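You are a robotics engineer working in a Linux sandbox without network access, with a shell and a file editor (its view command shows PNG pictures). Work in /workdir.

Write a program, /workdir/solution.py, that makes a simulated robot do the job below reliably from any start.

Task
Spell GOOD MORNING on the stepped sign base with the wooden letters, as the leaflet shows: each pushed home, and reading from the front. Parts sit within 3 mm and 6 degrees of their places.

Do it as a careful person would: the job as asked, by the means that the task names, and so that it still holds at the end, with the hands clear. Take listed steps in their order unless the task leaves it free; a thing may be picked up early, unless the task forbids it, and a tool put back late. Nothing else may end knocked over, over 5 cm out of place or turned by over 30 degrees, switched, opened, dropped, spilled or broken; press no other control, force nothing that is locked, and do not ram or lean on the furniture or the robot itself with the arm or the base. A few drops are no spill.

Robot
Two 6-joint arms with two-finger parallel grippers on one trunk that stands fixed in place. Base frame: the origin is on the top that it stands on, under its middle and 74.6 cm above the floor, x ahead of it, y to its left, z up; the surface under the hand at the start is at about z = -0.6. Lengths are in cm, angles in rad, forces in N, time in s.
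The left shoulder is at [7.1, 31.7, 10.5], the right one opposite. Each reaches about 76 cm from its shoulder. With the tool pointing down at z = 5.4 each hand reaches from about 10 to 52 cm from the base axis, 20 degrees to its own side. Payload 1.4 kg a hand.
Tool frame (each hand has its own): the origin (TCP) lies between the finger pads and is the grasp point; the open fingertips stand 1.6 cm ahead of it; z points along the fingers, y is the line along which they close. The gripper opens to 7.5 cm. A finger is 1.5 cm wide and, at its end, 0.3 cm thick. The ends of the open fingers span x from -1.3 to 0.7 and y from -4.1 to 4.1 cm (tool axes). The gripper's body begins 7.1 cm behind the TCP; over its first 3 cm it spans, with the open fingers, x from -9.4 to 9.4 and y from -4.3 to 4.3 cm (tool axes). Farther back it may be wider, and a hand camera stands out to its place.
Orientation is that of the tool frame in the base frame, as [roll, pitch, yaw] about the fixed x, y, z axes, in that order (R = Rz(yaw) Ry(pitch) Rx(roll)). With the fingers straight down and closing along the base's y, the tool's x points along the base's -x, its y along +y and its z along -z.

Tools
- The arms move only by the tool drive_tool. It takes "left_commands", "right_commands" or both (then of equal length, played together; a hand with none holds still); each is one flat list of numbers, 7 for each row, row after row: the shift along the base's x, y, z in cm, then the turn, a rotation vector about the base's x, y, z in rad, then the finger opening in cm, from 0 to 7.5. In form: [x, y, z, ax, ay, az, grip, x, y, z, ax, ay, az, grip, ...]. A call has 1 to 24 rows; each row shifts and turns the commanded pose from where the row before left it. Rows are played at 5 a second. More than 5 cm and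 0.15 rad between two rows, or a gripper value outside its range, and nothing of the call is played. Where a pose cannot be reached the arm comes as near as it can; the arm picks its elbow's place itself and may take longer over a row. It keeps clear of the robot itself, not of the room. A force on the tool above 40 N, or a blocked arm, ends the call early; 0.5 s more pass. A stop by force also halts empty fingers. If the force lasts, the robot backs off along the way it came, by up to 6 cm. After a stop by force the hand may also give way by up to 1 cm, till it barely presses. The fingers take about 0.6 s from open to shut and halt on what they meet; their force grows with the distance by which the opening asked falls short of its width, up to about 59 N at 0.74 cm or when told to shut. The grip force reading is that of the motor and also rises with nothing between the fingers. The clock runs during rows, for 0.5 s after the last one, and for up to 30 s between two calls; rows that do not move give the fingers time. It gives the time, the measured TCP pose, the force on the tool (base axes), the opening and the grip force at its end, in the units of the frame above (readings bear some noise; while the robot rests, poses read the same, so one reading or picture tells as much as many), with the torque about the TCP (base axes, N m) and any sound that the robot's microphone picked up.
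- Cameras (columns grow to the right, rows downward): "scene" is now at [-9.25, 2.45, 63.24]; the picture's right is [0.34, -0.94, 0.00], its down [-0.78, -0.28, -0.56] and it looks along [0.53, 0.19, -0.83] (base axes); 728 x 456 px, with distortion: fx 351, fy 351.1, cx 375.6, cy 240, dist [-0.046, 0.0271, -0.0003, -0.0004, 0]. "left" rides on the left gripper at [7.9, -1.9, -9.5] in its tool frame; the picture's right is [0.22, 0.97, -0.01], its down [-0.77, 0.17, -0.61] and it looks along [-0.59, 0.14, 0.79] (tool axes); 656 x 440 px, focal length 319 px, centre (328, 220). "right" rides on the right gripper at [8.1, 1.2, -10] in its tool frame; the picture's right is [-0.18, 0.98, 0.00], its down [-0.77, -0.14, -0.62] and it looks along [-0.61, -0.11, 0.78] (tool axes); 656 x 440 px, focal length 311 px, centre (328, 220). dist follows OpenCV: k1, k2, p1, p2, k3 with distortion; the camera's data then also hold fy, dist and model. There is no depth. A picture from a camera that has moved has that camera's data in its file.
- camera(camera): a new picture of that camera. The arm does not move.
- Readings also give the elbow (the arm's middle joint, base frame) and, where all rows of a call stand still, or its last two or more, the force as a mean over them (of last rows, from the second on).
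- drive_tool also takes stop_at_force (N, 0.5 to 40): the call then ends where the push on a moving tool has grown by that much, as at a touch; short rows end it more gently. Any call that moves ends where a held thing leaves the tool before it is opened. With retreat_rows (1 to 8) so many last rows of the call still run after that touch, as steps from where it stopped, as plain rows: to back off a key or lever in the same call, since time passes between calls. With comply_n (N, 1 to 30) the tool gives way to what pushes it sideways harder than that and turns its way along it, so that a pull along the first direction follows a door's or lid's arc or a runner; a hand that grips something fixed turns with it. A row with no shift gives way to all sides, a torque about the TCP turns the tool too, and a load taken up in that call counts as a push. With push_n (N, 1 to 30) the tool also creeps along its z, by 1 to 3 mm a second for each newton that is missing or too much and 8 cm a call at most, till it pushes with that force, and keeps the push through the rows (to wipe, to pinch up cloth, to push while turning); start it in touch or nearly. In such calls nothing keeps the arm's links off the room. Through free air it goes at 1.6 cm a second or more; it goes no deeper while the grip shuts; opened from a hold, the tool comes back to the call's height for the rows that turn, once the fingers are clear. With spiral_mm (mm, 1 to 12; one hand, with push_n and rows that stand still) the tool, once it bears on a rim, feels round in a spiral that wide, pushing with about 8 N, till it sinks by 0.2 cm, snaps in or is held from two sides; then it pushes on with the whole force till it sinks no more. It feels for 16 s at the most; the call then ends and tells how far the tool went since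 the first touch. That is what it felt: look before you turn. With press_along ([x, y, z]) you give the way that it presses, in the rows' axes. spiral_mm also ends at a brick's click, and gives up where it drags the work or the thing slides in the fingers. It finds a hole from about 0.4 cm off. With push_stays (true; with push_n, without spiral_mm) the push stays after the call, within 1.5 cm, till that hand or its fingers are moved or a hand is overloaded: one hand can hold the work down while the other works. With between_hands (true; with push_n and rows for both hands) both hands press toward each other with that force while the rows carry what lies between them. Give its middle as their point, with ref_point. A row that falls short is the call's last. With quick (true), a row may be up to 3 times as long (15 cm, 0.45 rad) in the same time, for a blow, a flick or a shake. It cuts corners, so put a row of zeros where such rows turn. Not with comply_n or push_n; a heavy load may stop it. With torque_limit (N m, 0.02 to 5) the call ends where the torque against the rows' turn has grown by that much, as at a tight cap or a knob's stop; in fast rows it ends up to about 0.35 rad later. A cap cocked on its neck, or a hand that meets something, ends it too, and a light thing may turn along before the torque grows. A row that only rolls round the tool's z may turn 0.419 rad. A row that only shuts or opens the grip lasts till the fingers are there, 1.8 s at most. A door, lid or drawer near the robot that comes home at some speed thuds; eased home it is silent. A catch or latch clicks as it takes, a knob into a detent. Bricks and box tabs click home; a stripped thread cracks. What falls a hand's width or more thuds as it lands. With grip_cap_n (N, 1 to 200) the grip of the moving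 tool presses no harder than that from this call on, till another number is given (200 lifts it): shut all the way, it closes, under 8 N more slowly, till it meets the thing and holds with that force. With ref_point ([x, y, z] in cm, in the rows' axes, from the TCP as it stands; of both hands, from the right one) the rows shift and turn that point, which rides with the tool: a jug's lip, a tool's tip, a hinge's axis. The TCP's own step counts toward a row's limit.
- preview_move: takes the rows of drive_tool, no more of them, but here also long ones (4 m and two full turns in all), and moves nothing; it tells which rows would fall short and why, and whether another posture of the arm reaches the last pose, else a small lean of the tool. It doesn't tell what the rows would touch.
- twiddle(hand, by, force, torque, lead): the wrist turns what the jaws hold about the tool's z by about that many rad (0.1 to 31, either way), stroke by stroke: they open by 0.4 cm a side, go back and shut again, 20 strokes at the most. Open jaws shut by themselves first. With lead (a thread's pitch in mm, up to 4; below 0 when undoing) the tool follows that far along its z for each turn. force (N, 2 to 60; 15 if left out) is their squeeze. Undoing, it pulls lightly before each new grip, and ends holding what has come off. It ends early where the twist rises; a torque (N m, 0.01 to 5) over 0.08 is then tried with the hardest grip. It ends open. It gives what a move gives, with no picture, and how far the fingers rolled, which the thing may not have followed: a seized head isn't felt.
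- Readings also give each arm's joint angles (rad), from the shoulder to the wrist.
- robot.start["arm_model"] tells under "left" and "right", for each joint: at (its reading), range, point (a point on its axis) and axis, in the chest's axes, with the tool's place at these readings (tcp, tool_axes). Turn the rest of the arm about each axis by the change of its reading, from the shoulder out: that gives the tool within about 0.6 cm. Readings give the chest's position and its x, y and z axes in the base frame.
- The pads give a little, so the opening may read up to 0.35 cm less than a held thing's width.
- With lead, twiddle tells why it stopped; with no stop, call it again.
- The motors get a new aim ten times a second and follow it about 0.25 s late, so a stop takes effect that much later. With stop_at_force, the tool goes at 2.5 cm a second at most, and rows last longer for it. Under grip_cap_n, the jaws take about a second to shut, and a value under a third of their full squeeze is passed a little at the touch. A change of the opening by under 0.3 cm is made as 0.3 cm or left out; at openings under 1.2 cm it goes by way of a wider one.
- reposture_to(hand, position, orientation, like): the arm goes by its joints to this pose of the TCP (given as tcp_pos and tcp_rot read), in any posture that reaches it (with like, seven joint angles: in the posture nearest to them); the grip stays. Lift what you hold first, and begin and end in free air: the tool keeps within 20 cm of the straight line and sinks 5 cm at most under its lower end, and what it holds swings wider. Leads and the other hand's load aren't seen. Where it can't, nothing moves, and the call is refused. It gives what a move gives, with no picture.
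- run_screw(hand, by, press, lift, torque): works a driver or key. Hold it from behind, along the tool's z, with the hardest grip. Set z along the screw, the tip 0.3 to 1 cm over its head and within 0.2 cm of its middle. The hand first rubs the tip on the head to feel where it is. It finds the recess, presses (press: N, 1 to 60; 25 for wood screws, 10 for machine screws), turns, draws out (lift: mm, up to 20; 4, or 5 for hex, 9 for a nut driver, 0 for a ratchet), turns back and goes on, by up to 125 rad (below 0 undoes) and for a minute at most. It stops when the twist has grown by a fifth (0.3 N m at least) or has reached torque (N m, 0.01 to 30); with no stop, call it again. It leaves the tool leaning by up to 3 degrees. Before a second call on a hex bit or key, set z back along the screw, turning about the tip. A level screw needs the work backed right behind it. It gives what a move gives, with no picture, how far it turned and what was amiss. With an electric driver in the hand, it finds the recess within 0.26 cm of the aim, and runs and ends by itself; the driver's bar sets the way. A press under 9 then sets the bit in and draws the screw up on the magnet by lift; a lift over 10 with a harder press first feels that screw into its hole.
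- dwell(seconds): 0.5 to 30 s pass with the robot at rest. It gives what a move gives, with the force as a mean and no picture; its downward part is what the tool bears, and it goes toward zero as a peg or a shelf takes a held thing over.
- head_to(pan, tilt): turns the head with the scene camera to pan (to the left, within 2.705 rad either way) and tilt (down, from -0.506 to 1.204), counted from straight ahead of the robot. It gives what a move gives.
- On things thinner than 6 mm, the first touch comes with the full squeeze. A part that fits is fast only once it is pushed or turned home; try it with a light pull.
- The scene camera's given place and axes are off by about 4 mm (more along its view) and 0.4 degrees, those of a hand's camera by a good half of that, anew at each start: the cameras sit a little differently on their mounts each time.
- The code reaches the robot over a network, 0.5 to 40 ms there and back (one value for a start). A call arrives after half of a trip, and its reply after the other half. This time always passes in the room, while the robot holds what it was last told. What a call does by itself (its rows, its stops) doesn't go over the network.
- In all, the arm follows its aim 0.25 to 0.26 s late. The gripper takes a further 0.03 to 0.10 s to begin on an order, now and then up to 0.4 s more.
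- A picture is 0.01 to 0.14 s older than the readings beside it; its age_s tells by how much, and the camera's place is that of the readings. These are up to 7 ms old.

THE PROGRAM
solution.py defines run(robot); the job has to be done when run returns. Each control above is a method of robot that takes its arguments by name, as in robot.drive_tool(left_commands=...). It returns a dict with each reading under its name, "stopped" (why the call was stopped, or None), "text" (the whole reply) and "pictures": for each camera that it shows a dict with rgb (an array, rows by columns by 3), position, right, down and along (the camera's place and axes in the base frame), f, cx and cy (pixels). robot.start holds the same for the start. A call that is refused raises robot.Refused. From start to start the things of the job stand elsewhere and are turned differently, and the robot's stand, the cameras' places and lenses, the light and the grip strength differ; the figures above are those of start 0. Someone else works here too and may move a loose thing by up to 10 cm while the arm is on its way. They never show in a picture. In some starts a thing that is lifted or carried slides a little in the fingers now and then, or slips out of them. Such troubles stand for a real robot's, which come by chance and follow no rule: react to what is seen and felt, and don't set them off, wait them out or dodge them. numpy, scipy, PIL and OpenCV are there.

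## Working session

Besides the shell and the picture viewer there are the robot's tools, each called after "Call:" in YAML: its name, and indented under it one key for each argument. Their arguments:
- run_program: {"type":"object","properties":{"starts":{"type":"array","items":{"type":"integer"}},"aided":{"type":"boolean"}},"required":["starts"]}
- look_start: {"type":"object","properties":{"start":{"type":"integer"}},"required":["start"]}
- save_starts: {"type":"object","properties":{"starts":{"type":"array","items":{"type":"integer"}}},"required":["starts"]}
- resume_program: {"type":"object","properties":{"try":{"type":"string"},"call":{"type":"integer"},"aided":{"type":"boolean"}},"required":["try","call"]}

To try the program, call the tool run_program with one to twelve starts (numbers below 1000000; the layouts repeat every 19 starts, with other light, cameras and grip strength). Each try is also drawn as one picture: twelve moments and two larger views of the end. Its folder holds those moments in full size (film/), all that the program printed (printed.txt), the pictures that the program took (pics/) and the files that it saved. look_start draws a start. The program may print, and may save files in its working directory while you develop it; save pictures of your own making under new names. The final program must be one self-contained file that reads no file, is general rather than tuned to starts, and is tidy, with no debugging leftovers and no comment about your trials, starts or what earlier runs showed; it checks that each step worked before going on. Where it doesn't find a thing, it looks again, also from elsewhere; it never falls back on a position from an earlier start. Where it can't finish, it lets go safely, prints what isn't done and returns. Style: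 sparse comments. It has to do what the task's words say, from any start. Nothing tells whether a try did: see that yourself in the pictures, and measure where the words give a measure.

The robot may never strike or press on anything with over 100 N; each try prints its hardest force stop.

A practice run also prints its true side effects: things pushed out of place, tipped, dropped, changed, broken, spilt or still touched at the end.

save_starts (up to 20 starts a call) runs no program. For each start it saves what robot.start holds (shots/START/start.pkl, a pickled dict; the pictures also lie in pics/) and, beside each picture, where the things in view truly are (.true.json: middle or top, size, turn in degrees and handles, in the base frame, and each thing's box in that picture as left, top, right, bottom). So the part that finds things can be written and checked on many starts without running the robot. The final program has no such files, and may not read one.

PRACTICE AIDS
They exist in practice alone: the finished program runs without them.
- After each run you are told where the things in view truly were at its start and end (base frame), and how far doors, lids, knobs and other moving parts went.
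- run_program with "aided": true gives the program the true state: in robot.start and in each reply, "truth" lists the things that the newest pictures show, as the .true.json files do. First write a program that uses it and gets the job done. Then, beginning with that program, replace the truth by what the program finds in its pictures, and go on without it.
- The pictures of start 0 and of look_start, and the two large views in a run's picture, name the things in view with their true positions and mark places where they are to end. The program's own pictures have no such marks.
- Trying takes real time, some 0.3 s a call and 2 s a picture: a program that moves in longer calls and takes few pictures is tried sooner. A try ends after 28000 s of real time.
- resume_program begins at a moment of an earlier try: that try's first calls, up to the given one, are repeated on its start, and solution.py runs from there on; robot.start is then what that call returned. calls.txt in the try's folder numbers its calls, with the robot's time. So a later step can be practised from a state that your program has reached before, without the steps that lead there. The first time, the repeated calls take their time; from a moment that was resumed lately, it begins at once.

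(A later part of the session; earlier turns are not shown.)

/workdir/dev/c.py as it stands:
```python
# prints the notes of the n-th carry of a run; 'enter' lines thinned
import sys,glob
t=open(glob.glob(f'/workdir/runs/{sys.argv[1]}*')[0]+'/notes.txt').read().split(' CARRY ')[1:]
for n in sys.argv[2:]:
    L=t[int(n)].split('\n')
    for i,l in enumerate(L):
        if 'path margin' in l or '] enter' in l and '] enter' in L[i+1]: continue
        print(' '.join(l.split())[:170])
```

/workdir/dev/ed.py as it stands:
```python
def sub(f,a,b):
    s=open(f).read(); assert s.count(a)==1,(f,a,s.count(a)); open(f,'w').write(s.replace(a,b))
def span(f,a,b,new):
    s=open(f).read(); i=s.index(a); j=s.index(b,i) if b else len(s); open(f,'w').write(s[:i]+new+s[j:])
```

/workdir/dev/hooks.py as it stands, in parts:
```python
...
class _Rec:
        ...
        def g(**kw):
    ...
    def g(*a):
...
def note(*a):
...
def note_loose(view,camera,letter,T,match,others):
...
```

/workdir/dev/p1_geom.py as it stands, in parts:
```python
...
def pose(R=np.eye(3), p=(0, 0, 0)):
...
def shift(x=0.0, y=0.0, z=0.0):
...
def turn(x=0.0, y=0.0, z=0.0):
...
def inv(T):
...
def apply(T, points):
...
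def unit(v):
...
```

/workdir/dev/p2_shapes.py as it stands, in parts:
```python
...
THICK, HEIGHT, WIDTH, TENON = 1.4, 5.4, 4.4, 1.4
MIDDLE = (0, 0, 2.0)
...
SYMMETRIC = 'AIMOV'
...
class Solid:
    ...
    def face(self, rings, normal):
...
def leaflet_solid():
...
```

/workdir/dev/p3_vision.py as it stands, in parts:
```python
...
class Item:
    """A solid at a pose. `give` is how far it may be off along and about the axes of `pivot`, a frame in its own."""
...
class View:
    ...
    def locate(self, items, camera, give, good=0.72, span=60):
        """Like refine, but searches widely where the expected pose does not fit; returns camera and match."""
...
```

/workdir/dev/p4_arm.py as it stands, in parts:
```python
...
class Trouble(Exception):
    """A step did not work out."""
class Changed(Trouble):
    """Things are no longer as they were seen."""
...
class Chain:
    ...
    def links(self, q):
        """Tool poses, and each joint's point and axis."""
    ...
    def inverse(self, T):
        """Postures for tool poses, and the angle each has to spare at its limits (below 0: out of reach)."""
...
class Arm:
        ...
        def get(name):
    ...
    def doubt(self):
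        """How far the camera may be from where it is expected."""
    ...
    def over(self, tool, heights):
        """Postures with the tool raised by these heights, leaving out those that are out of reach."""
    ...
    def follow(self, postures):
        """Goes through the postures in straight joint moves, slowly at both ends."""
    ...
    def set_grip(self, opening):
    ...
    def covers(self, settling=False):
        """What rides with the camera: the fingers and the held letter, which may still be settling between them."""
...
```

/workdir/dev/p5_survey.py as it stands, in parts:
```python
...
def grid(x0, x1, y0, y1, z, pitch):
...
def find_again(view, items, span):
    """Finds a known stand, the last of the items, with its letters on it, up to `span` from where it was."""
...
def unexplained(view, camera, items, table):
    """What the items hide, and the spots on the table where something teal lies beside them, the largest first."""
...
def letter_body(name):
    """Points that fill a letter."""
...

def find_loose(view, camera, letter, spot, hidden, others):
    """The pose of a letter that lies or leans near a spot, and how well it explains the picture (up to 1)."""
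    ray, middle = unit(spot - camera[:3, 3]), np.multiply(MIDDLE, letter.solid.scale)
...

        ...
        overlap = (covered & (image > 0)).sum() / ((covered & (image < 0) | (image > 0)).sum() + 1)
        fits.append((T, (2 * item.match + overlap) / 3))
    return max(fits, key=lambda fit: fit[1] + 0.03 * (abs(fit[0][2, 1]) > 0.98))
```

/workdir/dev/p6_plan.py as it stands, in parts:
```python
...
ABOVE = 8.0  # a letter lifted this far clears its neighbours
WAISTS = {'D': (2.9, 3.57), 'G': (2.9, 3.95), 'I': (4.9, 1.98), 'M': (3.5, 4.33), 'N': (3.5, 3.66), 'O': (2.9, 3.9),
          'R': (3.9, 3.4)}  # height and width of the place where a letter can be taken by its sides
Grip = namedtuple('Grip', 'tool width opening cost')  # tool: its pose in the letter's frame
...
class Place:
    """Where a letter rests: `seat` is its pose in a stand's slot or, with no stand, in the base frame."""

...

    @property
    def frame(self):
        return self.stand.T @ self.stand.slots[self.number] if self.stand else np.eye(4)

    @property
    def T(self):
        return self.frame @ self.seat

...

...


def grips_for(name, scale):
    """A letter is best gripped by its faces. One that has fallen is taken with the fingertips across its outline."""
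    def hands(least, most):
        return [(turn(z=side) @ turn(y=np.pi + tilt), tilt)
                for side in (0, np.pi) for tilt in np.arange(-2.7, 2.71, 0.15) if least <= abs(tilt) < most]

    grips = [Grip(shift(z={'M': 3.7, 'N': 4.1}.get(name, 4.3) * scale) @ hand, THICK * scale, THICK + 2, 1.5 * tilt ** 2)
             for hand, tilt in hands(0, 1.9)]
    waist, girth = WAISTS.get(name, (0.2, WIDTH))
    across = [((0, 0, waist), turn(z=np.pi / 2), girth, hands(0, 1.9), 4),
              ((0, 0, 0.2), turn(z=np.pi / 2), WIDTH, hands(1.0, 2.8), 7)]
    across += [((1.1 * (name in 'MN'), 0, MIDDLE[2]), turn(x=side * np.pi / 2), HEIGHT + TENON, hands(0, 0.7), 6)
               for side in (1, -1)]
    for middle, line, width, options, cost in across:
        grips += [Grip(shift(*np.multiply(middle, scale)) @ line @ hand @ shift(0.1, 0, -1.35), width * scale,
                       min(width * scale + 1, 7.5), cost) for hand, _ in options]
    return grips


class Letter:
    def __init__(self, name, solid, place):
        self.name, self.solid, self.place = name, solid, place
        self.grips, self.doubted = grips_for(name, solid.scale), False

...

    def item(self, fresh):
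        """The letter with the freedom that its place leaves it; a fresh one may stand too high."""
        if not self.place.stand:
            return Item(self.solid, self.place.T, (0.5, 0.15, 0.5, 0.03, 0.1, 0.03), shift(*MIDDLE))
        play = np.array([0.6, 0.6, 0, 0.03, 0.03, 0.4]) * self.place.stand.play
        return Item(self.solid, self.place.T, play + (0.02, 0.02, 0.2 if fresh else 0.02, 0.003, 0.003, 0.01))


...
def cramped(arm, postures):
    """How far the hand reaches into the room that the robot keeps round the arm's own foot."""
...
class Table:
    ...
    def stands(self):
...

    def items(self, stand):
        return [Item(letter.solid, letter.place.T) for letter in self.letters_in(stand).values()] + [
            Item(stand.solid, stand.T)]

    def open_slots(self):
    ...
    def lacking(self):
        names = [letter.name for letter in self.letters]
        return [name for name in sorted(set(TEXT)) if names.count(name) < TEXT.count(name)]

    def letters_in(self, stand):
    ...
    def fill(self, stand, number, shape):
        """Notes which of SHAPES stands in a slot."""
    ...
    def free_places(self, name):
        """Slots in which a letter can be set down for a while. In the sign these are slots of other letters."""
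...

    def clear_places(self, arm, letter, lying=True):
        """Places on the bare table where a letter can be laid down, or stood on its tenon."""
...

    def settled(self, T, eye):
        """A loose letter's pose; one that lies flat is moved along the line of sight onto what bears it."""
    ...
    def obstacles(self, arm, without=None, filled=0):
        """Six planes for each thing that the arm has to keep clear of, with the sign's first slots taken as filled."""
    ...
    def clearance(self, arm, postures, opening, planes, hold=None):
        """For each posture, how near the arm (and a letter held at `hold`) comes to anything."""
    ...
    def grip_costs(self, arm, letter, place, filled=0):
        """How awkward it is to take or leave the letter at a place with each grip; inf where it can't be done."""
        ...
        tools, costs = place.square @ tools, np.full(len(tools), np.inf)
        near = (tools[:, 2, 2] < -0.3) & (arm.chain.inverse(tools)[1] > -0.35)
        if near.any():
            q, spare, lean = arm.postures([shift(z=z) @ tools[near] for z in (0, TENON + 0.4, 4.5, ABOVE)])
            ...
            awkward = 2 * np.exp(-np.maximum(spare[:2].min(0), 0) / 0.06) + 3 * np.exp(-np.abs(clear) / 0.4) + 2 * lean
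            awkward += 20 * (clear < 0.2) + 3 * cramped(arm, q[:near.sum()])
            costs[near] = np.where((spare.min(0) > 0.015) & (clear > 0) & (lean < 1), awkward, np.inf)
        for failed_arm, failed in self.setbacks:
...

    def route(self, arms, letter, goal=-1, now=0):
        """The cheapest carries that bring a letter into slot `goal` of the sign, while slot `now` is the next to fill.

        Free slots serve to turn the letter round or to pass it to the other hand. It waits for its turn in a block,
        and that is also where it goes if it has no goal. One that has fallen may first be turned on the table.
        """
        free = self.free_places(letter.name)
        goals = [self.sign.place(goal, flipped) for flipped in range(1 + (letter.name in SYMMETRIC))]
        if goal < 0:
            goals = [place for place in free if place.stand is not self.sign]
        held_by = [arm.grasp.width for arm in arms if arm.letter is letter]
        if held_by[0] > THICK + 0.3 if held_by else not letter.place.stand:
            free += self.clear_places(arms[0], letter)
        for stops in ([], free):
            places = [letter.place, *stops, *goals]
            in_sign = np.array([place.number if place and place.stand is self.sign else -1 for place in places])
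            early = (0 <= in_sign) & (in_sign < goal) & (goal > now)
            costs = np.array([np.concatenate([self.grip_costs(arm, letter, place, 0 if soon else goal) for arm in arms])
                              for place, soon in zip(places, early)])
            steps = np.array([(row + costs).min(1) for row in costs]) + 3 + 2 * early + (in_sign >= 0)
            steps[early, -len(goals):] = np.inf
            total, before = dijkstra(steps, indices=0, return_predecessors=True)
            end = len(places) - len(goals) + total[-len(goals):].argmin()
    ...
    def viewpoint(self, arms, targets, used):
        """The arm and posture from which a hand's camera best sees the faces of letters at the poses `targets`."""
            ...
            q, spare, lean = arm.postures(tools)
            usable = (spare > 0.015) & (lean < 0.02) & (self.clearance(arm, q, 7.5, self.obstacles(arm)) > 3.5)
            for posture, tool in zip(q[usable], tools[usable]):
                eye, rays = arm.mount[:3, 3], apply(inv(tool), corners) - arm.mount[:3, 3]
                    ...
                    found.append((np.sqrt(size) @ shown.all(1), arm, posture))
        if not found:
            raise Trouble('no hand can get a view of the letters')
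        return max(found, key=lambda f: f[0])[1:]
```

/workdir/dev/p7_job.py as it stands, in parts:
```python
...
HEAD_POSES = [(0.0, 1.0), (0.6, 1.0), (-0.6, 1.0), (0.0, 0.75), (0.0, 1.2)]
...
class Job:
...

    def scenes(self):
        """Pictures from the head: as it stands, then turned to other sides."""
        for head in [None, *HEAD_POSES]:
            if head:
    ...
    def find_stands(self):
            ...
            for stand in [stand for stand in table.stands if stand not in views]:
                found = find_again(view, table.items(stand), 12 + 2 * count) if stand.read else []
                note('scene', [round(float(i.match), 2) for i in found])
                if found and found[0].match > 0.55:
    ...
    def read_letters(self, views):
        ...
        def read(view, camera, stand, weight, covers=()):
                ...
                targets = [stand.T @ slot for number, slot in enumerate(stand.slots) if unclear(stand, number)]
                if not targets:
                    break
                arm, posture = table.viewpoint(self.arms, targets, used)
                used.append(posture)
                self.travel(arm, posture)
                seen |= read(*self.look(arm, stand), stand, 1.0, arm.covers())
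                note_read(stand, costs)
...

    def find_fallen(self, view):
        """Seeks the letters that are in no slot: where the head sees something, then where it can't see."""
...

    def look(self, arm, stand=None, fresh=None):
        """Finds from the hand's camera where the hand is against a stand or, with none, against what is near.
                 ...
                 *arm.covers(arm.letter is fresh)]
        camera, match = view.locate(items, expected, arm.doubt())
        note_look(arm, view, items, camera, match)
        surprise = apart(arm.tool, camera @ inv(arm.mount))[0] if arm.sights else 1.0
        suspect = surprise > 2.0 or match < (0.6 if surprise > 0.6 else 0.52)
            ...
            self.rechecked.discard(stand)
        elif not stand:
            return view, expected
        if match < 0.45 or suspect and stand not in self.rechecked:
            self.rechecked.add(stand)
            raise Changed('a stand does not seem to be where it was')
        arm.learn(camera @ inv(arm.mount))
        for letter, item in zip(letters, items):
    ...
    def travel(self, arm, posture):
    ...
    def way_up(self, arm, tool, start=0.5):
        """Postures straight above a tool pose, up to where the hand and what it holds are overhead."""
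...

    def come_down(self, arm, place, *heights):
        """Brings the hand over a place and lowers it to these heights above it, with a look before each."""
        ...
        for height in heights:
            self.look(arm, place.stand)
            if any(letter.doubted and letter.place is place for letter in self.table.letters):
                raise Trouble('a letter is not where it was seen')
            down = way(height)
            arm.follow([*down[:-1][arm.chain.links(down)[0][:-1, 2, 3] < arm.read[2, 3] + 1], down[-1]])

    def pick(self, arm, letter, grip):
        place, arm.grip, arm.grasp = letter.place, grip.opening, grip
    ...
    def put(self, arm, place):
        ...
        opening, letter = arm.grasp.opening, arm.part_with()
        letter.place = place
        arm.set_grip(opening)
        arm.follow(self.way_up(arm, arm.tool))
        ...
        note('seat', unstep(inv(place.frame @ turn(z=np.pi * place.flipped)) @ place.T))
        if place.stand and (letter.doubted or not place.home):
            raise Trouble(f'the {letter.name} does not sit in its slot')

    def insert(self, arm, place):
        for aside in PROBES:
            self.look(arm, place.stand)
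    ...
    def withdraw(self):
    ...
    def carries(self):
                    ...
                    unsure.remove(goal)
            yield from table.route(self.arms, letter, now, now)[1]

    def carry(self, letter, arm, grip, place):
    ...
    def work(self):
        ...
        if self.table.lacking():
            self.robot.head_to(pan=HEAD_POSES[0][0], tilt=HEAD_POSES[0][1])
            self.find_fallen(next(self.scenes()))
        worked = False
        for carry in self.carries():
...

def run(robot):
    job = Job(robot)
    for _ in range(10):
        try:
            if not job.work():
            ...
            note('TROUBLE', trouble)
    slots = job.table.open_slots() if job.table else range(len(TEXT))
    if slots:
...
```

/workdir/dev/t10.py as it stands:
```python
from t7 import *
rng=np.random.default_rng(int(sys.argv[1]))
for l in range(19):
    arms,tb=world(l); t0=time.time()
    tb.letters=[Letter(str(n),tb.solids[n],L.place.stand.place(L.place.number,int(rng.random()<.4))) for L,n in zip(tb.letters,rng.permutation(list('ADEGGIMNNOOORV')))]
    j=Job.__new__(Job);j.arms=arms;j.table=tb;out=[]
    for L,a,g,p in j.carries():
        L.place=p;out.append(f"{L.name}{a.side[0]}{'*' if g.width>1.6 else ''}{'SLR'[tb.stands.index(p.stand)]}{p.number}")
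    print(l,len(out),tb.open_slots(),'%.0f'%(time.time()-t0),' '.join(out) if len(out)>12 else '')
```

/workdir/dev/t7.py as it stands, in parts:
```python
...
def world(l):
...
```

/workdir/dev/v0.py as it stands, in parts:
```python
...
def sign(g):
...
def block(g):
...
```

View /workdir/tmp/b.png

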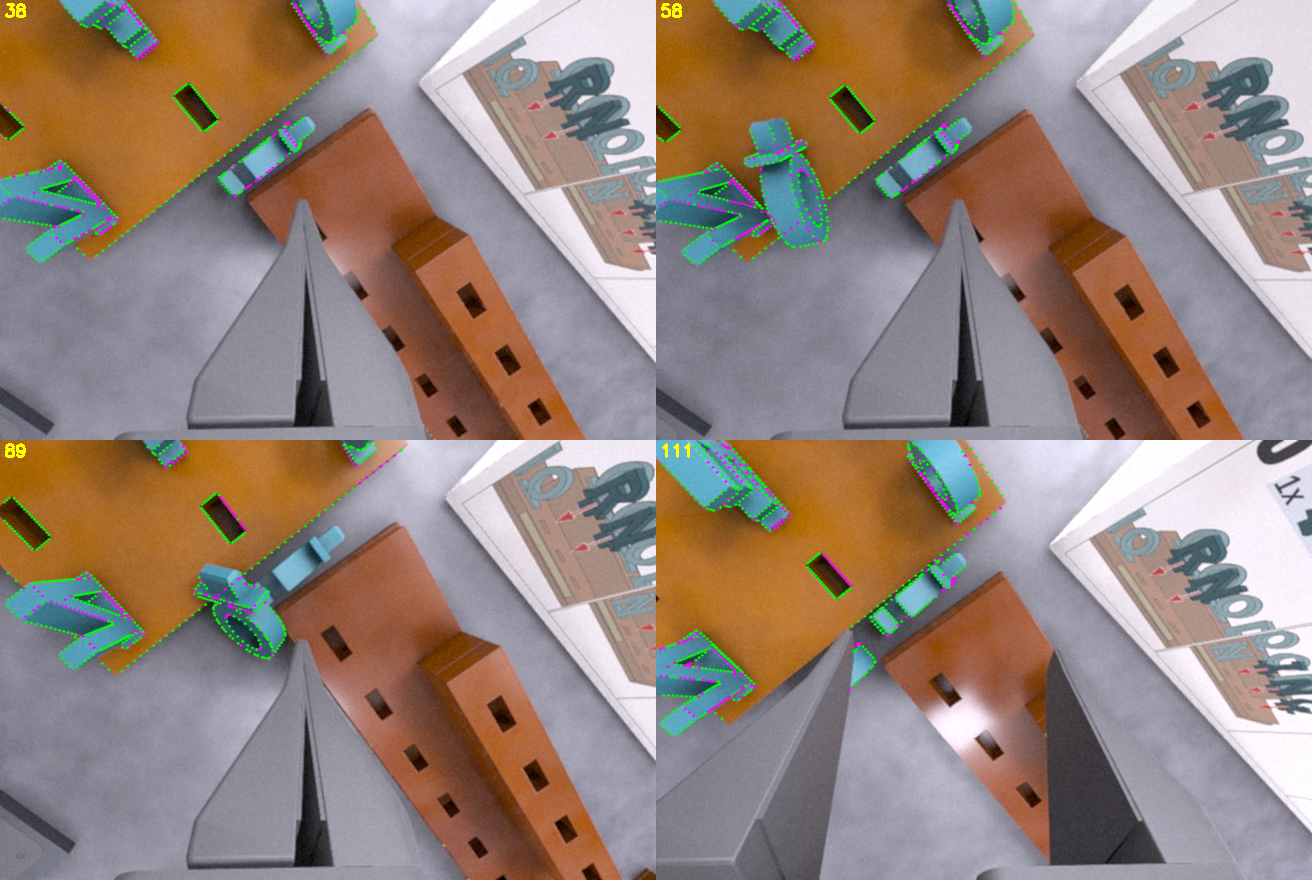

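View /workdir/tmp/a.png

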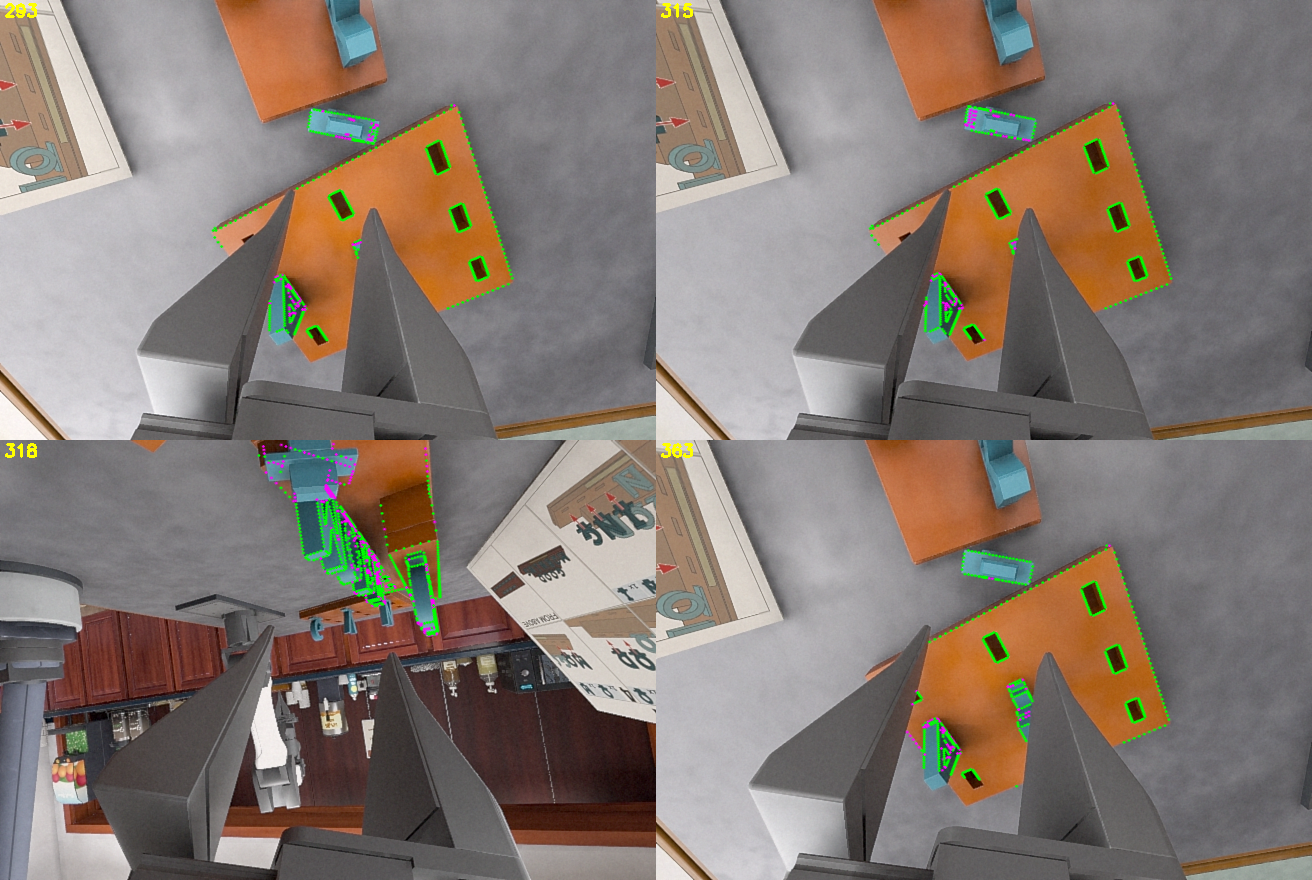

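```bash
cd /workdir/dev && python3 - <<'E'
from ed import *
span('p6_plan.py','def grips_for(','class Letter:','''def grips_for(name, scale):
    """A letter is best gripped deep by its faces, over the tenon. One that has fallen is taken with the fingertips."""
    def hands(least, most):
        return [(turn(y=np.pi + tilt) @ turn(z=side), tilt)
                for side in (0, np.pi) for tilt in np.arange(-20, 22) * 0.15 if least <= tilt < most]

    deep = shift(z={'M': 3.7, 'N': 4.1}.get(name, 4.3) * scale)
    grips = [Grip(deep @ hand, THICK * scale, THICK + 2, 1.5 * tilt ** 2) for hand, tilt in hands(-1.9, 1.9)]
    waist, girth = WAISTS.get(name, (0.2, WIDTH))
    for side in (1, -1):
        by_sides, by_ends = turn(z=side * np.pi / 2), turn(x=side * np.pi / 2)
        for point, across, width, tilts, cost in (
                ((0, 0, waist), by_sides, girth, (0, 1.9), 4),
                ((0, 0, 0.2), by_sides, WIDTH, (1.0, 2.8), 7),
                ((1.1 * (name in 'MN'), 0, MIDDLE[2]), by_ends, HEIGHT + TENON, (-0.7, 0.7), 6),
                ((side * (girth / 2 - 0.9), 0, waist - 0.3), turn(z=np.pi * (side < 0)), THICK, (0.7, 2.4), 5),
                ((0, 0, 1.3), turn(z=np.pi * (side < 0)), THICK, (2.0, 3.2), 5)):
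            grips += [Grip(shift(*np.multiply(point, scale)) @ across @ hand @ shift(0.1, 0, -1.35), width * scale,
                           min(width * scale + 1, 7.5), cost) for hand, _ in hands(*tilts)]
    return grips


''')
sub('p6_plan.py','''            return Item(self.solid, self.place.T, (0.5, 0.15, 0.5, 0.03, 0.1, 0.03), shift(*MIDDLE))
''','''            give = (0.5, 0.15, 0.5, 0.03, 0.1, 0.03) if self.place.flat else (0.5, 0.5, 0.5, 0.1, 0.1, 0.1)
            return Item(self.solid, self.place.T, give, shift(*MIDDLE))
''')
sub('p6_plan.py','''    @property
    def square(self):''','''    @property
    def flat(self):
        return abs(self.seat[2, 1]) > 0.99

    @property
    def square(self):''')
span('p6_plan.py','    def clear_places(','    def settled(','''    def clear_places(self, arm, letter):
        """Places on the bare table where a letter can be laid flat, and others where it is let go to tip over."""
        spots, planes, chosen = grid(14, 46, -52, 52, self.height, 2), self.obstacles(arm, letter)[:, 1:], []
        room = (planes[..., :3] @ spots.T + planes[..., 3:]).max(0).min(0)
        for spot in spots[np.argsort(-room)[:(room > 5.5).sum()]]:
            if all(np.linalg.norm(spot - other) > 11 for other in chosen):
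                chosen.append(spot)
        body = letter_body(letter.name) * self.scale

        def places(rests, count):
            rests = [rest @ inv(shift(*MIDDLE)) for rest in rests]
            return [Place(shift(*spot) @ turn(z=yaw) @ shift(z=-apply(rest, body)[:, 2].min()) @ rest)
                    for spot in chosen for rest in rests for yaw in np.arange(count) * 2 * np.pi / count]

        return (places([turn(x=side * np.pi / 2) for side in (1, -1)], 8),
                places([turn(x=0.7) @ turn(y=quarter * np.pi / 2) for quarter in range(4)], 4))

''')
span('p6_plan.py','    def route(','            total, before = dijkstra','''    def route(self, arms, letter, goal=-1, now=0):
        """The cheapest carries that bring a letter into slot `goal` of the sign, while slot `now` is the next to fill.

        Free slots serve to turn the letter round or to pass it to the other hand, and it waits for its turn in a block.
        One that has fallen may first be turned on the table. With no goal it goes into a block, or else onto the table.
        """
        free, flat, tipped = self.free_places(letter.name), [], []
        if not (letter.place and letter.place.stand):
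            flat, tipped = self.clear_places(arms[0], letter)
        goals = [self.sign.place(goal, flipped) for flipped in range(1 + (letter.name in SYMMETRIC))]
        if goal < 0:
            goals = [place for place in free if place.stand is not self.sign] + tipped + flat * (not letter.place)
        for stops in ([], free + flat):
            places = [letter.place, *stops, *goals]
            in_sign = np.array([place.number if place and place.stand is self.sign else -1 for place in places])
            early = (0 <= in_sign) & (in_sign < goal) & (goal > now)
            costs = np.array([np.concatenate([self.grip_costs(arm, letter, place, 0 if soon else goal) for arm in arms])
                              for place, soon in zip(places, early)])
            steps = np.array([(row + costs).min(1) for row in costs]) + 3 + 2 * early + (in_sign >= 0)
            steps[:, -len(goals):] += [30 * (not place.stand) for place in goals]
            steps[early, -len(goals):] = np.inf
''')
sub('p6_plan.py','''        near = (tools[:, 2, 2] < -0.3) & (arm.chain.inverse(tools)[1] > -0.35)
''','''        gaze = -(tools @ arm.mount)[:, 2, 2]
        near = (tools[:, 2, 2] < -0.3) & (gaze > 0.25) & (arm.chain.inverse(tools)[1] > -0.35)
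''')
sub('p6_plan.py',''' + 3 * cramped(arm, q[:near.sum()])
''',''' + 3 * cramped(arm, q[:near.sum()]) + 10 * np.maximum(0.55 - gaze[near], 0)
''')
sub('p6_plan.py','''            usable = (spare > 0.015) & (lean < 0.02) & (self.clearance(arm, q, 7.5, self.obstacles(arm)) > 3.5)
''','''            clear = self.clearance(arm, q, 7.5, self.obstacles(arm), arm.hold)
            usable = (spare > 0.015) & (lean < 0.02) & (clear > 3.5)
''')
sub('p7_job.py','''                arm, posture = table.viewpoint(self.arms, targets, used)
                used.append(posture)
                self.travel(arm, posture)
                seen |=''','''                arm = self.face(targets, used)
                if not arm:
                    break
                seen |=''')
sub('p7_job.py','''                if not targets:
                    break
                arm = self.face(targets, used)
''','''                arm = targets and self.face(targets, used)
''')
sub('p6_plan.py','''        if not found:
            raise Trouble('no hand can get a view of the letters')
        return max(found, key=lambda f: f[0])[1:]
''','''        return max(found, key=lambda f: f[0], default=(0, None, None))[1:]
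''')
span('p7_job.py','    def find_fallen(','    def look(','''    def face(self, targets, used):
        """Brings a hand's camera before letters at these poses, from a side not used yet; returns the arm, if any."""
        arm, posture = self.table.viewpoint(self.arms, targets, used)
        if arm:
            used.append(posture)
            arm.grip = 0 if arm.letter else 7.5
            self.travel(arm, posture)
        return arm

    def find_fallen(self):
        """Seeks the letters that are in no slot: where the head sees something, then where it can't see."""
        table, used = self.table, []
        view = next(self.scenes(turned=True))
        known = table.items() + [Item(leaflet_solid(), table.leaflet)]
        spots = unexplained(view, view.camera, known, table.height)[1][:3] * 2
        spots += [*apply(table.sign.T, [(-8, 9, 2), (8, 9, 2)]), *(apply(stand.T, (0, 0, 2)) for stand in table.stands)]
        for spot in spots:
            around = [shift(*spot + by) @ turn(x=np.pi / 2) @ inv(shift(*MIDDLE)) for by in grid(-2, 2, -2, 2, 0, 2)]
            fits = self.inspect(around, used) if table.lacking() else []
            if fits and not fits[0][1].place.flat:
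                fits += self.inspect([fits[0][1].place.T], used)
            if fits:
                table.letters.append(max(fits, key=lambda fit: fit[0])[1])

    def inspect(self, targets, used):
        """A close look for a lacking letter near these poses; lists the one found, with how well it was seen."""
        table, arm = self.table, self.face(targets, used)
        if not arm:
            return []
        view, camera = self.look(arm)
        hidden, spots = unexplained(view, camera, table.items() + arm.covers(), table.height)
        middle = apply(np.mean(targets, 0), MIDDLE)
        note('spot', middle, spots[:2])
        for spot in [spot for spot in spots if np.linalg.norm(spot - middle) < (14 if len(targets) > 1 else 6)][:2]:
            others = [item for item in table.items() if np.linalg.norm(item.T[:3, 3] - spot) < 10]
            others += [Item(stand.solid, stand.T) for stand in table.stands] + arm.covers()
            match, T, name = max(((*find_loose(view, camera, name, table.solids[name], spot, hidden, others), name)
                                  for name in table.lacking()), key=lambda fit: fit[0])
            letter = Letter(name, table.solids[name], Place(table.settled(T, camera[:3, 3])))
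            note_loose(view, camera, letter, T, match, others)
            if match > 0.62:
                return [(match + 0.3 * abs(T[:3, 1] @ unit(spot - camera[:3, 3])), letter)]
        return []

''')
sub('p5_survey.py','def find_loose(view, camera, letter, spot, hidden, others):\n    """The pose of a letter that lies or leans near a spot, and how well it explains the picture (up to 1)."""','def find_loose(view, camera, name, solid, spot, hidden, others):\n    """How well (up to 1) a letter that lies or leans near a spot explains the picture, and its pose."""')
s=open('p5_survey.py').read(); i=s.index('def find_loose'); s=s[:i]+s[i:].replace('letter.solid','solid').replace('letter.name','name').replace('fits.append((T, (2 * item.match + overlap) / 3))','fits.append(((2 * item.match + overlap) / 3, T))').replace('fit[1] + 0.03 * (abs(fit[0][2, 1])','fit[0] + 0.03 * (abs(fit[1][2, 1])'); open('p5_survey.py','w').write(s)
sub('p6_plan.py','''    def items(self, stand):
        return [Item(letter.solid, letter.place.T) for letter in self.letters_in(stand).values()] + [
            Item(stand.solid, stand.T)]
''','''    def items(self, stand=None):
        """The letters in one stand, or all that are not in a hand."""
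        return [Item(letter.solid, letter.place.T) for letter in self.letters
                if letter.place and stand in (None, letter.place.stand)]
''')
sub('p7_job.py','''                found = find_again(view, table.items(stand), 12 + 2 * count) if stand.read else []
''','''                items = [*table.items(stand), Item(stand.solid, stand.T)]
                found = find_again(view, items, 12 + 2 * count) if stand.read else []
''')
sub('p7_job.py','''    def scenes(self):
        """Pictures from the head: as it stands, then turned to other sides."""
        for head in [None, *HEAD_POSES]:''','''    def scenes(self, turned=False):
        """Pictures from the head: as it stands, then turned to other sides."""
        for head in [None, *HEAD_POSES][turned:]:''')
sub('p7_job.py','''            self.robot.head_to(pan=HEAD_POSES[0][0], tilt=HEAD_POSES[0][1])
            self.find_fallen(next(self.scenes()))
''','''            self.find_fallen()
''')
sub('p7_job.py','''            self.rechecked.add(stand)
            raise Changed('a stand does not seem to be where it was')
''','''            kind = Trouble if stand in self.rechecked else Changed
            self.rechecked.add(stand)
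            raise kind('a stand does not seem to be where it was')
''')
sub('p7_job.py','''            self.look(arm, place.stand)
            if any(letter.doubted and letter.place is place for letter in self.table.letters):
                raise Trouble('a letter is not where it was seen')
''','''            self.check(arm, place)
''')
sub('p7_job.py','''    def pick(self, arm, letter, grip):''','''    def check(self, arm, place):
        self.look(arm, place.stand)
        for letter in self.table.letters:
            if letter.place is place and letter.doubted:
                raise Trouble(f'the {letter.name} is not where it was seen')

    def pick(self, arm, letter, grip):''')
sub('p7_job.py','''        self.look(arm, place.stand)
        tool = place.square @ grip.tool
''','''        self.check(arm, place)
        tool = place.square @ grip.tool
''')
sub('p7_job.py','''        letter.place = place
        arm.set_grip(opening)''','''        letter.place, letter.doubted = place, not place.stand
        arm.set_grip(opening)''')
sub('p7_job.py','''        if place.stand and (letter.doubted or not place.home):
            raise Trouble(f'the {letter.name} does not sit in its slot')
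''','''        if place.stand and (letter.doubted or not place.home):
            raise Trouble(f'the {letter.name} does not sit in its slot')
        if letter.doubted or not (place.stand or place.flat):
            raise Changed(f'the {letter.name} has to be found anew on the table')
''')
sub('p7_job.py','''            yield from table.route(self.arms, letter, now, now)[1]
''','''            cost, way = table.route(self.arms, letter, now, now)
            if cost > 60 and not (letter.place and letter.place.stand):
                way = table.route(self.arms, letter)[1] or way
            yield from way
            if way and not (letter.place.stand is table.sign and letter.place.number == now):
                return
''')
sub('p7_job.py','''

def run(robot):''','''
    def let_go(self):
        """Sets down what the hands hold, in a block or else on the table, and takes them clear."""
        self.withdraw()
        for arm in self.arms:
            if arm.letter:
                for carry in self.table.route(self.arms, arm.letter)[1][:1]:
                    self.carry(*carry)
        self.withdraw()


def run(robot):''')
span('p7_job.py','    for _ in range(10):\n        try:','    slots = job.table.open','''    for task, rounds in ((job.work, 14), (job.let_go, 8)):
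        for _ in range(rounds):
            try:
                if not task():
                    break
            except (Trouble, robot.Refused) as trouble:
                print(trouble)
                note('TROUBLE', trouble)
''')
E
cat >> t16.py <<'E'
arms,tb=world(5)
for mid,n,u,nm in (((35.3,24.05,1.2),(0,-1,0),(-.99,0,-.12),'G'),((28.9,23.85,1.2),(0,-1,0),(.99,0,-.12),'O'),((35,24.05,2.8),(0,1,0),(0,0,-1),'I')):
    n,u=unit(np.array(n,float)),unit(np.array(u,float));L=Letter(nm,tb.solids[nm],Place(pose(np.array([np.cross(n,u),n,u]).T,np.add(mid,(0,0,.4)))@inv(shift(*MIDDLE))))
    for goal in (0,-1):
        t0=time.time();c,way=tb.route(arms,L,goal,0)
        print(nm,'cost %.0f t %.0f'%(c,time.time()-t0),[f"{a.side[0]} c{g.cost:.0f} {np.degrees(np.arccos(-g.tool[2,2])):.0f} {'SLR'[tb.stands.index(p.stand)]+str(p.number) if p.stand else np.round(p.T[:2,3])}" for _,a,g,p in way])
E
python3 t16.py 1 | cut -c1-150 & python3 t10.py 3 > ../tmp/t10.txt; wait; cut -c1-14 ../tmp/t10.txt | tr '\n' '|'
```

```text
0 O 5 [22.9  -7.6   0.13] room 3.3 cost 31 t 5 ['l c4 86 [20. 10.]', 'l c4 60 L7', 'l c0 17 S5']
1 O 2 [28.63 45.93  2.01] room 0.5 cost 37 t 5 ['l c6 90 [22. 18.]', 'l c4 60 L7', 'l c0 9 S2']
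2 O 1 [40.68 45.1   0.1 ] room 3.0 cost 31 t 6 ['l c4 95 [17.  5.]', 'l c4 60 L7', 'l c0 9 S1']
3 O 5 [ 30.38 -25.32   0.12] room 1.0 cost 20 t 5 ['r c4 60 R8', 'r c0 9 S5']
4 O 5 [ 29.13 -17.19   0.13] room 0.9 cost 31 t 5 ['r c4 95 [ 24. -20.]', 'r c4 60 R8', 'r c0 9 S5']
5 N 7 [25.68 26.46  2.09] room 1.1 cost inf t 4 []
6 O 1 [27.49 34.65  2.06] room 1.1 cost 38 t 4 ['l c6 90 [16. 52.]', 'l c4 60 S9', 'l c0 17 S1']
7 M 4 [ 30.   -14.83   2.1 ] room 1.1 cost 38 t 6 ['r c6 90 [20.  8.]', 'l c4 60 S10', 'l c0 9 S4']
8 D 3 [ 15.56 -18.75   0.1 ] room 1.1 cost inf t 4 []
9 O 5 [36.36 -0.44  0.13] room 1.7 cost 33 t 5 ['r c4 86 [ 22. -42.]', 'r c4 60 R8', 'r c0 9 S5']
10 G 0 [35.59 -7.24  0.14] room 0.9 cost 35 t 6 ['r c6 90 [22. 10.]', 'l c4 60 L7', 'l c0 9 S0']
11 O 1 [ 43.85 -13.48   0.11] room 4.0 cost 34 t 5 ['r c4 95 [ 26. -38.]', 'r c4 69 S3', 'r c0 26 S1']
12 N 7 [ 32.2  -18.54   0.13] room 0.6 cost inf t 4 []
13 O 5 [ 42.44 -40.49   0.14] room 0.2 cost 72 t 6 ['r c4 86 [ 20. -14.]', 'l c4 60 S5']
14 O 5 [ 31.39 -31.68   0.14] room 2.5 cost 51 t 5 ['r c4 86 [ 35. -35.]', 'r c4 52 S5']
15 O 5 [25.1  39.99  0.13] room 2.5 cost 32 t 5 ['l c4 86 [17.  9.]', 'l c4 60 L7', 'l c0 0 S5']
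16 I 8 [33.29 40.05  0.15] room 0.8 cost 53 t 4 ['l c7 60 [13. 49.]', 'l c4 86 [20. 14.]', 'r c4 60 S8']
17 M 4 [35.57 42.93  2.05] room 0.5 cost inf t 5 []
18 O 1 [21.3 40.6  0.1] room 3.6 cost 32 t 5 ['l c4 95 [20.  6.]', 'r c4 60 S10', 'l c0 9 S1']
15
G cost 45 t 4 ['l c5 60 S1', 'l c0 17 S0']
G cost 44 t 12 ['l c5 60 S1', 'l c0 17 L5']
O cost inf t 4 []
O cost 43 t 12 ['l c5 95 [18.  0.]']
I cost inf t 4 []
I cost 43 t 12 ['l c5 180 [ 20. -11.]']
0 14 [] 15 GlS|1 16 [] 18 GlS|2 13 [] 10 GlS|3 13 [] 11 GlS|4 13 [] 8 GrS0|5 11 [] 5 |6 11 [] 3 |7 11 [] 5 |8 12 [] 5 |9 14 [] 12 GrS|10 11 [] 3 |11 13 [] 16 Gr|12 11 [] 5 |13 13 [] 11 Gl|14 14 [] 14 Gl|15 11 [] 3 |16 14 [] 11 Gl|17 13 [] 8 GlS|18 13 [] 12 Gl|
```

```bash
cd /workdir/dev && python3 - <<'E'
from ed import *
sub('p6_plan.py',' & (gaze > 0.25) &',' &')
sub('p6_plan.py','10 * np.maximum(0.55 - gaze[near], 0)','16 * np.maximum(0.35 - gaze[near], 0)')
span('p7_job.py','    def come_down(','        tool = place.square @ grip.tool\n','''    def way_down(self, arm, place, height):
        return self.way_up(arm, place.square @ (inv(arm.hold) if arm.letter else arm.grasp.tool), height)[::-1]

    def come_down(self, arm, place, height):
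        """Brings the hand over a place, looks, and lowers it to that height above the place."""
        self.travel(arm, self.way_down(arm, place, height)[0])
        sights = len(arm.sights)
        self.look(arm, place.stand)
        if len(arm.sights) == sights:
            self.lower(arm, place, ABOVE - 1)
            self.look(arm, place.stand)
        self.lower(arm, place, height)

    def lower(self, arm, place, height):
        way = self.way_down(arm, place, height)
        arm.follow([*way[:-1][arm.chain.links(way)[0][:-1, 2, 3] < arm.read[2, 3] + 1], way[-1]])

    def check(self, arm, letter):
        letter.doubted = not letter.place.stand
        self.look(arm, letter.place.stand)
        if letter.doubted:
            raise Trouble(f'the {letter.name} is not where it was seen')

    def pick(self, arm, letter, grip):
        place, arm.grip, arm.grasp = letter.place, grip.opening, grip
        self.come_down(arm, place, 0 if place.stand else 3)
        if not place.stand:
            self.check(arm, letter)
            self.lower(arm, place, 0)
        self.check(arm, letter)
''')
sub('p7_job.py','''        elif not stand:
            return view, expected
''','''        elif not stand or in_view < 50:
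            return view, expected
''')
sub('p7_job.py','''        camera, match = view.locate(items, expected, arm.doubt())
''','''        camera, match = view.locate(items, expected, arm.doubt())
        in_view = sum(item.seen for item in items if not item.rides)
''')
E
python3 t16.py 1 | cut -c1-150 | grep -E "inf|cost [4-9]|^[0-9]+$" & python3 t10.py 3 > ../tmp/t10.txt; wait; cut -c1-9 ../tmp/t10.txt | tr '\n' '|'; sh build.sh e_drop.py
```

```text
12 N 7 [ 32.2  -18.54   0.13] room 0.6 cost inf t 5 []
13 O 5 [ 42.44 -40.49   0.14] room 0.2 cost 57 t 7 ['r c4 86 [ 23. -37.]', 'r c4 52 R8', 'r c0 17 S5']
16 I 8 [33.29 40.05  0.15] room 0.8 cost 42 t 5 ['l c7 60 [16. 48.]', 'l c4 52 S8']
17 M 4 [35.57 42.93  2.05] room 0.5 cost inf t 6 []
17
G cost 43 t 5 ['l c5 60 S1', 'l c0 17 S0']
G cost 42 t 15 ['l c5 60 S1', 'l c0 17 L5']
O cost inf t 5 []
O cost 43 t 15 ['l c5 95 [18.  0.]']
I cost 43 t 5 ['r c7 129 [ 16. -52.]', 'r c4 60 S6', 'l c0 9 S0']
I cost 41 t 15 ['r c7 129 [ 16. -52.]', 'r c4 60 S6', 'l c0 0 L5']
0 13 [] 1|1 14 [] 1|2 12 [] 1|3 12 [] 8|4 13 [] 9|5 11 [] 4|6 11 [] 3|7 11 [] 3|8 12 [] 6|9 13 [] 1|10 11 [] |11 12 [] |12 11 [] |13 13 [] |14 13 [] |15 11 [] |16 14 [] |17 13 [] |18 12 [] |
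```

Call:
run_program:
  starts: [20,24,26,27]

```text
start 20: the program ran to its end; ended at 2534 s after 1386 calls; force stops 0; side effects: none; picture: runs/016_start20/film.png
truly, at the start (base frame, cm): wooden n letter middle [20.8, 46.5, 3.4], turned -100.0 degrees; wooden o letter middle [38.4, 55.0, 3.4], turned -103.0 degrees; wooden r letter middle [44.3, -17.8, 3.4], turned 105.0 degrees; wooden g letter middle [36.5, -20.1, 3.4], turned 105.0 degrees; wooden m letter middle [28.7, -22.3, 3.4], turned 100.0 degrees; wooden i letter middle [45.8, -23.1, 3.4], turned 113.0 degrees; wooden o letter middle [22.4, 57.4, 3.4], turned -97.0 degrees; wooden d letter middle [36.8, 44.1, 3.4], turned 83.0 degrees; wooden o letter middle [27.2, -17.0, 3.4], turned 106.0 degrees; wooden n letter middle [30.4, 56.2, 3.4], turned 87.0 degrees; wooden g letter middle [42.7, -12.5, 3.4], turned 113.0 degrees; letter block middle [36.5, -20.1, 0.5], turned -74.0 degrees; wooden v letter middle [35.0, -14.8, 3.4], turned -74.0 degrees; wooden e letter middle [29.6, 50.8, 3.4], turned -99.0 degrees; letter block middle [29.6, 50.8, 0.5], turned -99.0 degrees; wooden a letter middle [37.6, 49.6, 3.4], turned -99.0 degrees
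truly, at the end (base frame, cm): wooden n letter middle [20.8, 46.6, 3.4], turned -100.0 degrees; wooden o letter middle [40.9, 20.3, 8.1], turned 87.0 degrees; wooden r letter middle [44.3, -17.8, 3.4], turned 105.0 degrees; wooden g letter middle [36.5, -20.1, 3.4], turned 105.0 degrees; wooden m letter middle [28.7, -22.4, 3.4], turned 101.0 degrees; wooden i letter middle [45.8, -23.1, 3.4], turned 113.0 degrees; wooden o letter middle [38.3, 55.1, 3.4], turned -100.0 degrees; wooden d letter middle [36.8, 44.1, 3.4], turned 83.0 degrees; wooden o letter middle [30.3, -27.6, 3.4], turned -74.0 degrees; wooden n letter middle [30.4, 56.3, 3.4], turned 87.0 degrees; wooden g letter middle [39.9, 15.0, 6.9], turned 164.0 degrees
the G has slipped out of the fingers
the G has slipped out of the fingers
the O has slipped out of the fingers
the O has slipped out of the fingers
the O does not go into the slot
the O does not go into the slot
the O does not go into the slot
the O does not go into the slot
a stand does not seem to be where it was
a stand does not seem to be where it was
the O does not go into the slot
a stand does not seem to be where it was
the O does not go into the slot
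the O does not go into the slot
a stand does not seem to be where it was
a stand does not seem to be where it was
Not done: the sign lacks the G in slot 1, the O in slot 3, the D in slot 4, the M in slot 5, the O in slot 6, the R in slot 7, the N in slot 8, the I in slot 9, the N in slot 10, the G in slot 11

start 24: the program ran to its end; ended at 1864 s after 760 calls; force stops 3, the hardest at 45 N; side effects: none; picture: runs/016_start24/film.png
truly, at the start (base frame, cm): wooden n letter middle [25.3, 40.5, 3.0], turned 89.0 degrees; wooden o letter middle [41.9, 28.8, 3.0], turned -91.0 degrees; wooden r letter middle [43.9, -28.6, 3.0], turned -77.0 degrees; wooden g letter middle [26.3, -26.3, 3.0], turned -85.0 degrees; wooden m letter middle [27.5, -31.9, 3.0], turned -79.0 degrees; wooden i letter middle [35.7, -30.3, 3.0], turned -78.0 degrees; wooden o letter middle [42.8, -23.0, 3.0], turned 102.0 degrees; wooden d letter middle [45.1, -34.2, 3.0], turned -78.0 degrees; wooden o letter middle [33.7, 40.4, 3.0], turned 95.0 degrees; wooden n letter middle [25.1, 29.1, 3.0], turned -92.0 degrees; wooden g letter middle [42.1, 40.3, 3.0], turned 86.0 degrees; wooden a letter middle [42.0, 34.5, 3.0], turned -91.0 degrees; wooden v letter middle [34.6, -24.6, 3.0], turned -78.0 degrees; wooden e letter middle [33.6, 34.7, 3.0], turned -91.0 degrees; letter block middle [35.7, -30.3, 0.1], turned -78.0 degrees; letter block middle [33.6, 34.7, 0.1], turned -91.0 degrees
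truly, at the end (base frame, cm): wooden n letter middle [32.6, -6.3, 3.6], turned -93.0 degrees; wooden o letter middle [33.8, 14.2, 3.6], turned -93.0 degrees; wooden r letter middle [33.5, 9.0, 3.6], turned -93.0 degrees; wooden g letter middle [32.3, -11.5, 3.6], turned -93.0 degrees; wooden m letter middle [34.1, 19.3, 3.6], turned 87.0 degrees; wooden i letter middle [32.9, -1.2, 3.6], turned 86.0 degrees; wooden o letter middle [38.4, 1.1, 8.0], turned -94.0 degrees; wooden d letter middle [38.0, -4.1, 8.0], turned -94.0 degrees; wooden o letter middle [38.7, 6.2, 8.0], turned 86.0 degrees; wooden n letter middle [33.2, 4.0, 3.6], turned -93.0 degrees; wooden g letter middle [39.0, 11.4, 8.0], turned -93.0 degrees
the G has slipped out of the fingers
the O has slipped out of the fingers
the O has slipped out of the fingers
the O is not where it was seen
the O is not where it was seen
the O is not where it was seen
the M has slipped out of the fingers
the left arm was stopped: stopped in row 4 (left hand): the force on the tool passed its limit at 45 N (the readings are from after the stop); the commanded pose is now the measured one
the left arm was stopped: stopped in row 3 (left hand): the force on the tool passed its limit at 45 N (the readings are from after the stop); the commanded pose is now the measured one
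the left arm was stopped: stopped in row 3 (left hand): the force on the tool passed its limit at 43 N (the readings are from after the stop); the commanded pose is now the measured one

start 26: the program ran to its end; ended at 1137 s after 591 calls; force stops 0; side effects: greeting r2 on the floor; picture: runs/016_start26/film.png
truly, at the start (base frame, cm): wooden n letter middle [36.9, 44.8, 3.1], turned 122.0 degrees; wooden o letter middle [18.0, -14.7, 3.1], turned -84.0 degrees; wooden r letter middle [26.7, -19.7, 3.1], turned 96.0 degrees; wooden g letter middle [34.5, -13.3, 3.1], turned 96.0 degrees; wooden m letter middle [18.5, -20.4, 3.1], turned -84.0 degrees; wooden i letter middle [22.3, 36.8, 3.1], turned -62.0 degrees; wooden o letter middle [35.5, -24.6, 3.1], turned 95.0 degrees; wooden d letter middle [16.9, 46.7, 3.1], turned -62.0 degrees; wooden o letter middle [24.1, 50.7, 3.1], turned -62.0 degrees; wooden n letter middle [31.4, 54.7, 3.1], turned -69.0 degrees; wooden g letter middle [35.0, -19.0, 3.1], turned -85.0 degrees; wooden e letter middle [26.9, 45.8, 3.1], turned -61.0 degrees; letter block middle [26.9, 45.8, 0.1], turned -61.0 degrees; wooden a letter middle [34.1, 49.8, 3.1], turned -61.0 degrees; letter block middle [26.7, -19.7, 0.1], turned -85.0 degrees; wooden v letter middle [26.3, -14.0, 3.1], turned -85.0 degrees
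truly, at the end (base frame, cm): wooden n letter middle [30.7, 11.3, 3.7], turned -85.0 degrees; wooden o letter middle [29.8, 21.5, 3.7], turned -85.0 degrees; wooden g letter middle [35.3, 19.4, 8.0], turned -85.0 degrees; wooden m letter middle [29.5, 26.6, 3.7], turned 95.0 degrees; wooden i letter middle [31.1, 6.3, 3.7], turned -86.0 degrees; wooden o letter middle [36.1, 9.2, 8.0], turned 95.0 degrees; wooden d letter middle [36.6, 4.2, 8.0], turned -86.0 degrees; wooden o letter middle [35.7, 14.3, 8.0], turned 95.0 degrees; wooden n letter middle [31.5, 1.3, 3.7], turned -86.0 degrees; wooden g letter middle [31.9, -3.9, 3.7], turned -86.0 degrees; wooden e letter middle [26.9, 45.8, 3.1], turned -61.0 degrees; letter block middle [26.9, 45.8, 0.1], turned -61.0 degrees
the G has slipped out of the fingers
the O has slipped out of the fingers
the O has slipped out of the fingers
the R has slipped out of the fingers
the R has to be found anew on the table
Not done: the sign lacks the R in slot 7

start 27: the program ran to its end; ended at 3895 s after 4062 calls; force stops 0; side effects: greeting n12 is still touched; picture: runs/016_start27/film.png
truly, at the start (base frame, cm): wooden n letter middle [28.4, -39.6, 2.9], turned 44.0 degrees; wooden r letter middle [23.6, 32.4, 2.9], turned -86.0 degrees; wooden g letter middle [39.5, 33.6, 2.9], turned -86.0 degrees; wooden m letter middle [21.2, -24.4, 2.9], turned -138.0 degrees; wooden i letter middle [30.8, 43.8, 2.9], turned -86.0 degrees; wooden o letter middle [36.2, -32.0, 2.9], turned -133.0 degrees; wooden d letter middle [38.7, 44.4, 2.9], turned 94.0 degrees; wooden o letter middle [32.3, -35.8, 2.9], turned -136.0 degrees; wooden n letter middle [25.1, -20.6, 2.9], turned -129.0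 degrees; wooden g letter middle [26.8, -30.1, 2.9], turned -136.0 degrees; wooden a letter middle [39.1, 39.0, 2.9], turned -86.0 degrees; wooden e letter middle [31.2, 38.4, 2.9], turned -86.0 degrees; wooden v letter middle [30.6, -26.3, 2.9], turned -136.0 degrees; letter block middle [31.2, 38.4, 0.1], turned -86.0 degrees; letter block middle [26.8, -30.1, 0.1], turned -136.0 degrees; stepped sign base middle [31.7, 3.9, 2.4], turned -90.0 degrees
truly, at the end (base frame, cm): wooden n letter middle [28.3, -39.5, 2.9], turned 44.0 degrees; wooden o letter middle [29.2, 13.6, 3.4], turned -91.0 degrees; wooden r letter middle [29.3, 8.7, 3.5], turned -90.0 degrees; wooden g letter middle [34.3, 11.2, 7.6], turned -89.0 degrees; wooden m letter middle [29.2, 18.5, 3.5], turned -89.0 degrees; wooden i letter middle [30.8, 43.8, 2.9], turned -86.0 degrees; wooden o letter middle [34.4, 1.5, 7.6], turned 91.0 degrees; wooden d letter middle [34.4, -3.4, 7.6], turned -89.0 degrees; wooden o letter middle [34.3, 6.4, 7.6], turned -90.0 degrees; wooden n letter middle [29.2, -0.5, 6.3], turned -89.0 degrees; wooden g letter middle [26.7, -30.1, 2.9], turned -136.0 degrees; stepped sign base middle [31.7, 3.9, 2.4], turned -89.0 degrees; wooden v letter middle [30.6, -26.3, 2.9], turned -136.0 degrees; leaflet middle [56.8, 5.6, 12.4], turned -87.0 degrees; letter block middle [26.7, -30.1, 0.1], turned -136.0 degrees; wooden e letter middle [31.2, 38.4, 2.9], turned -86.0 degrees
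the O has slipped out of the fingers
the O has slipped out of the fingers
the M does not go into the slot
the M does not go into the slot
the M does not go into the slot
the M does not go into the slot
the M does not go into the slot
the M does not go into the slot
the M does not go into the slot
the M does not go into the slot
the N does not go into the slot
the N does not sit in its slot
the N does not go into the slot
the N does not go into the slot
the N does not go into the slot
the N does not go into the slot
the N does not go into the slot
the N does not go into the slot
the N does not go into the slot
the N does not go into the slot
the N does not go into the slot
the N does not go into the slot
Not done: the sign lacks the N in slot 8, the I in slot 9, the N in slot 10, the G in slot 11
```

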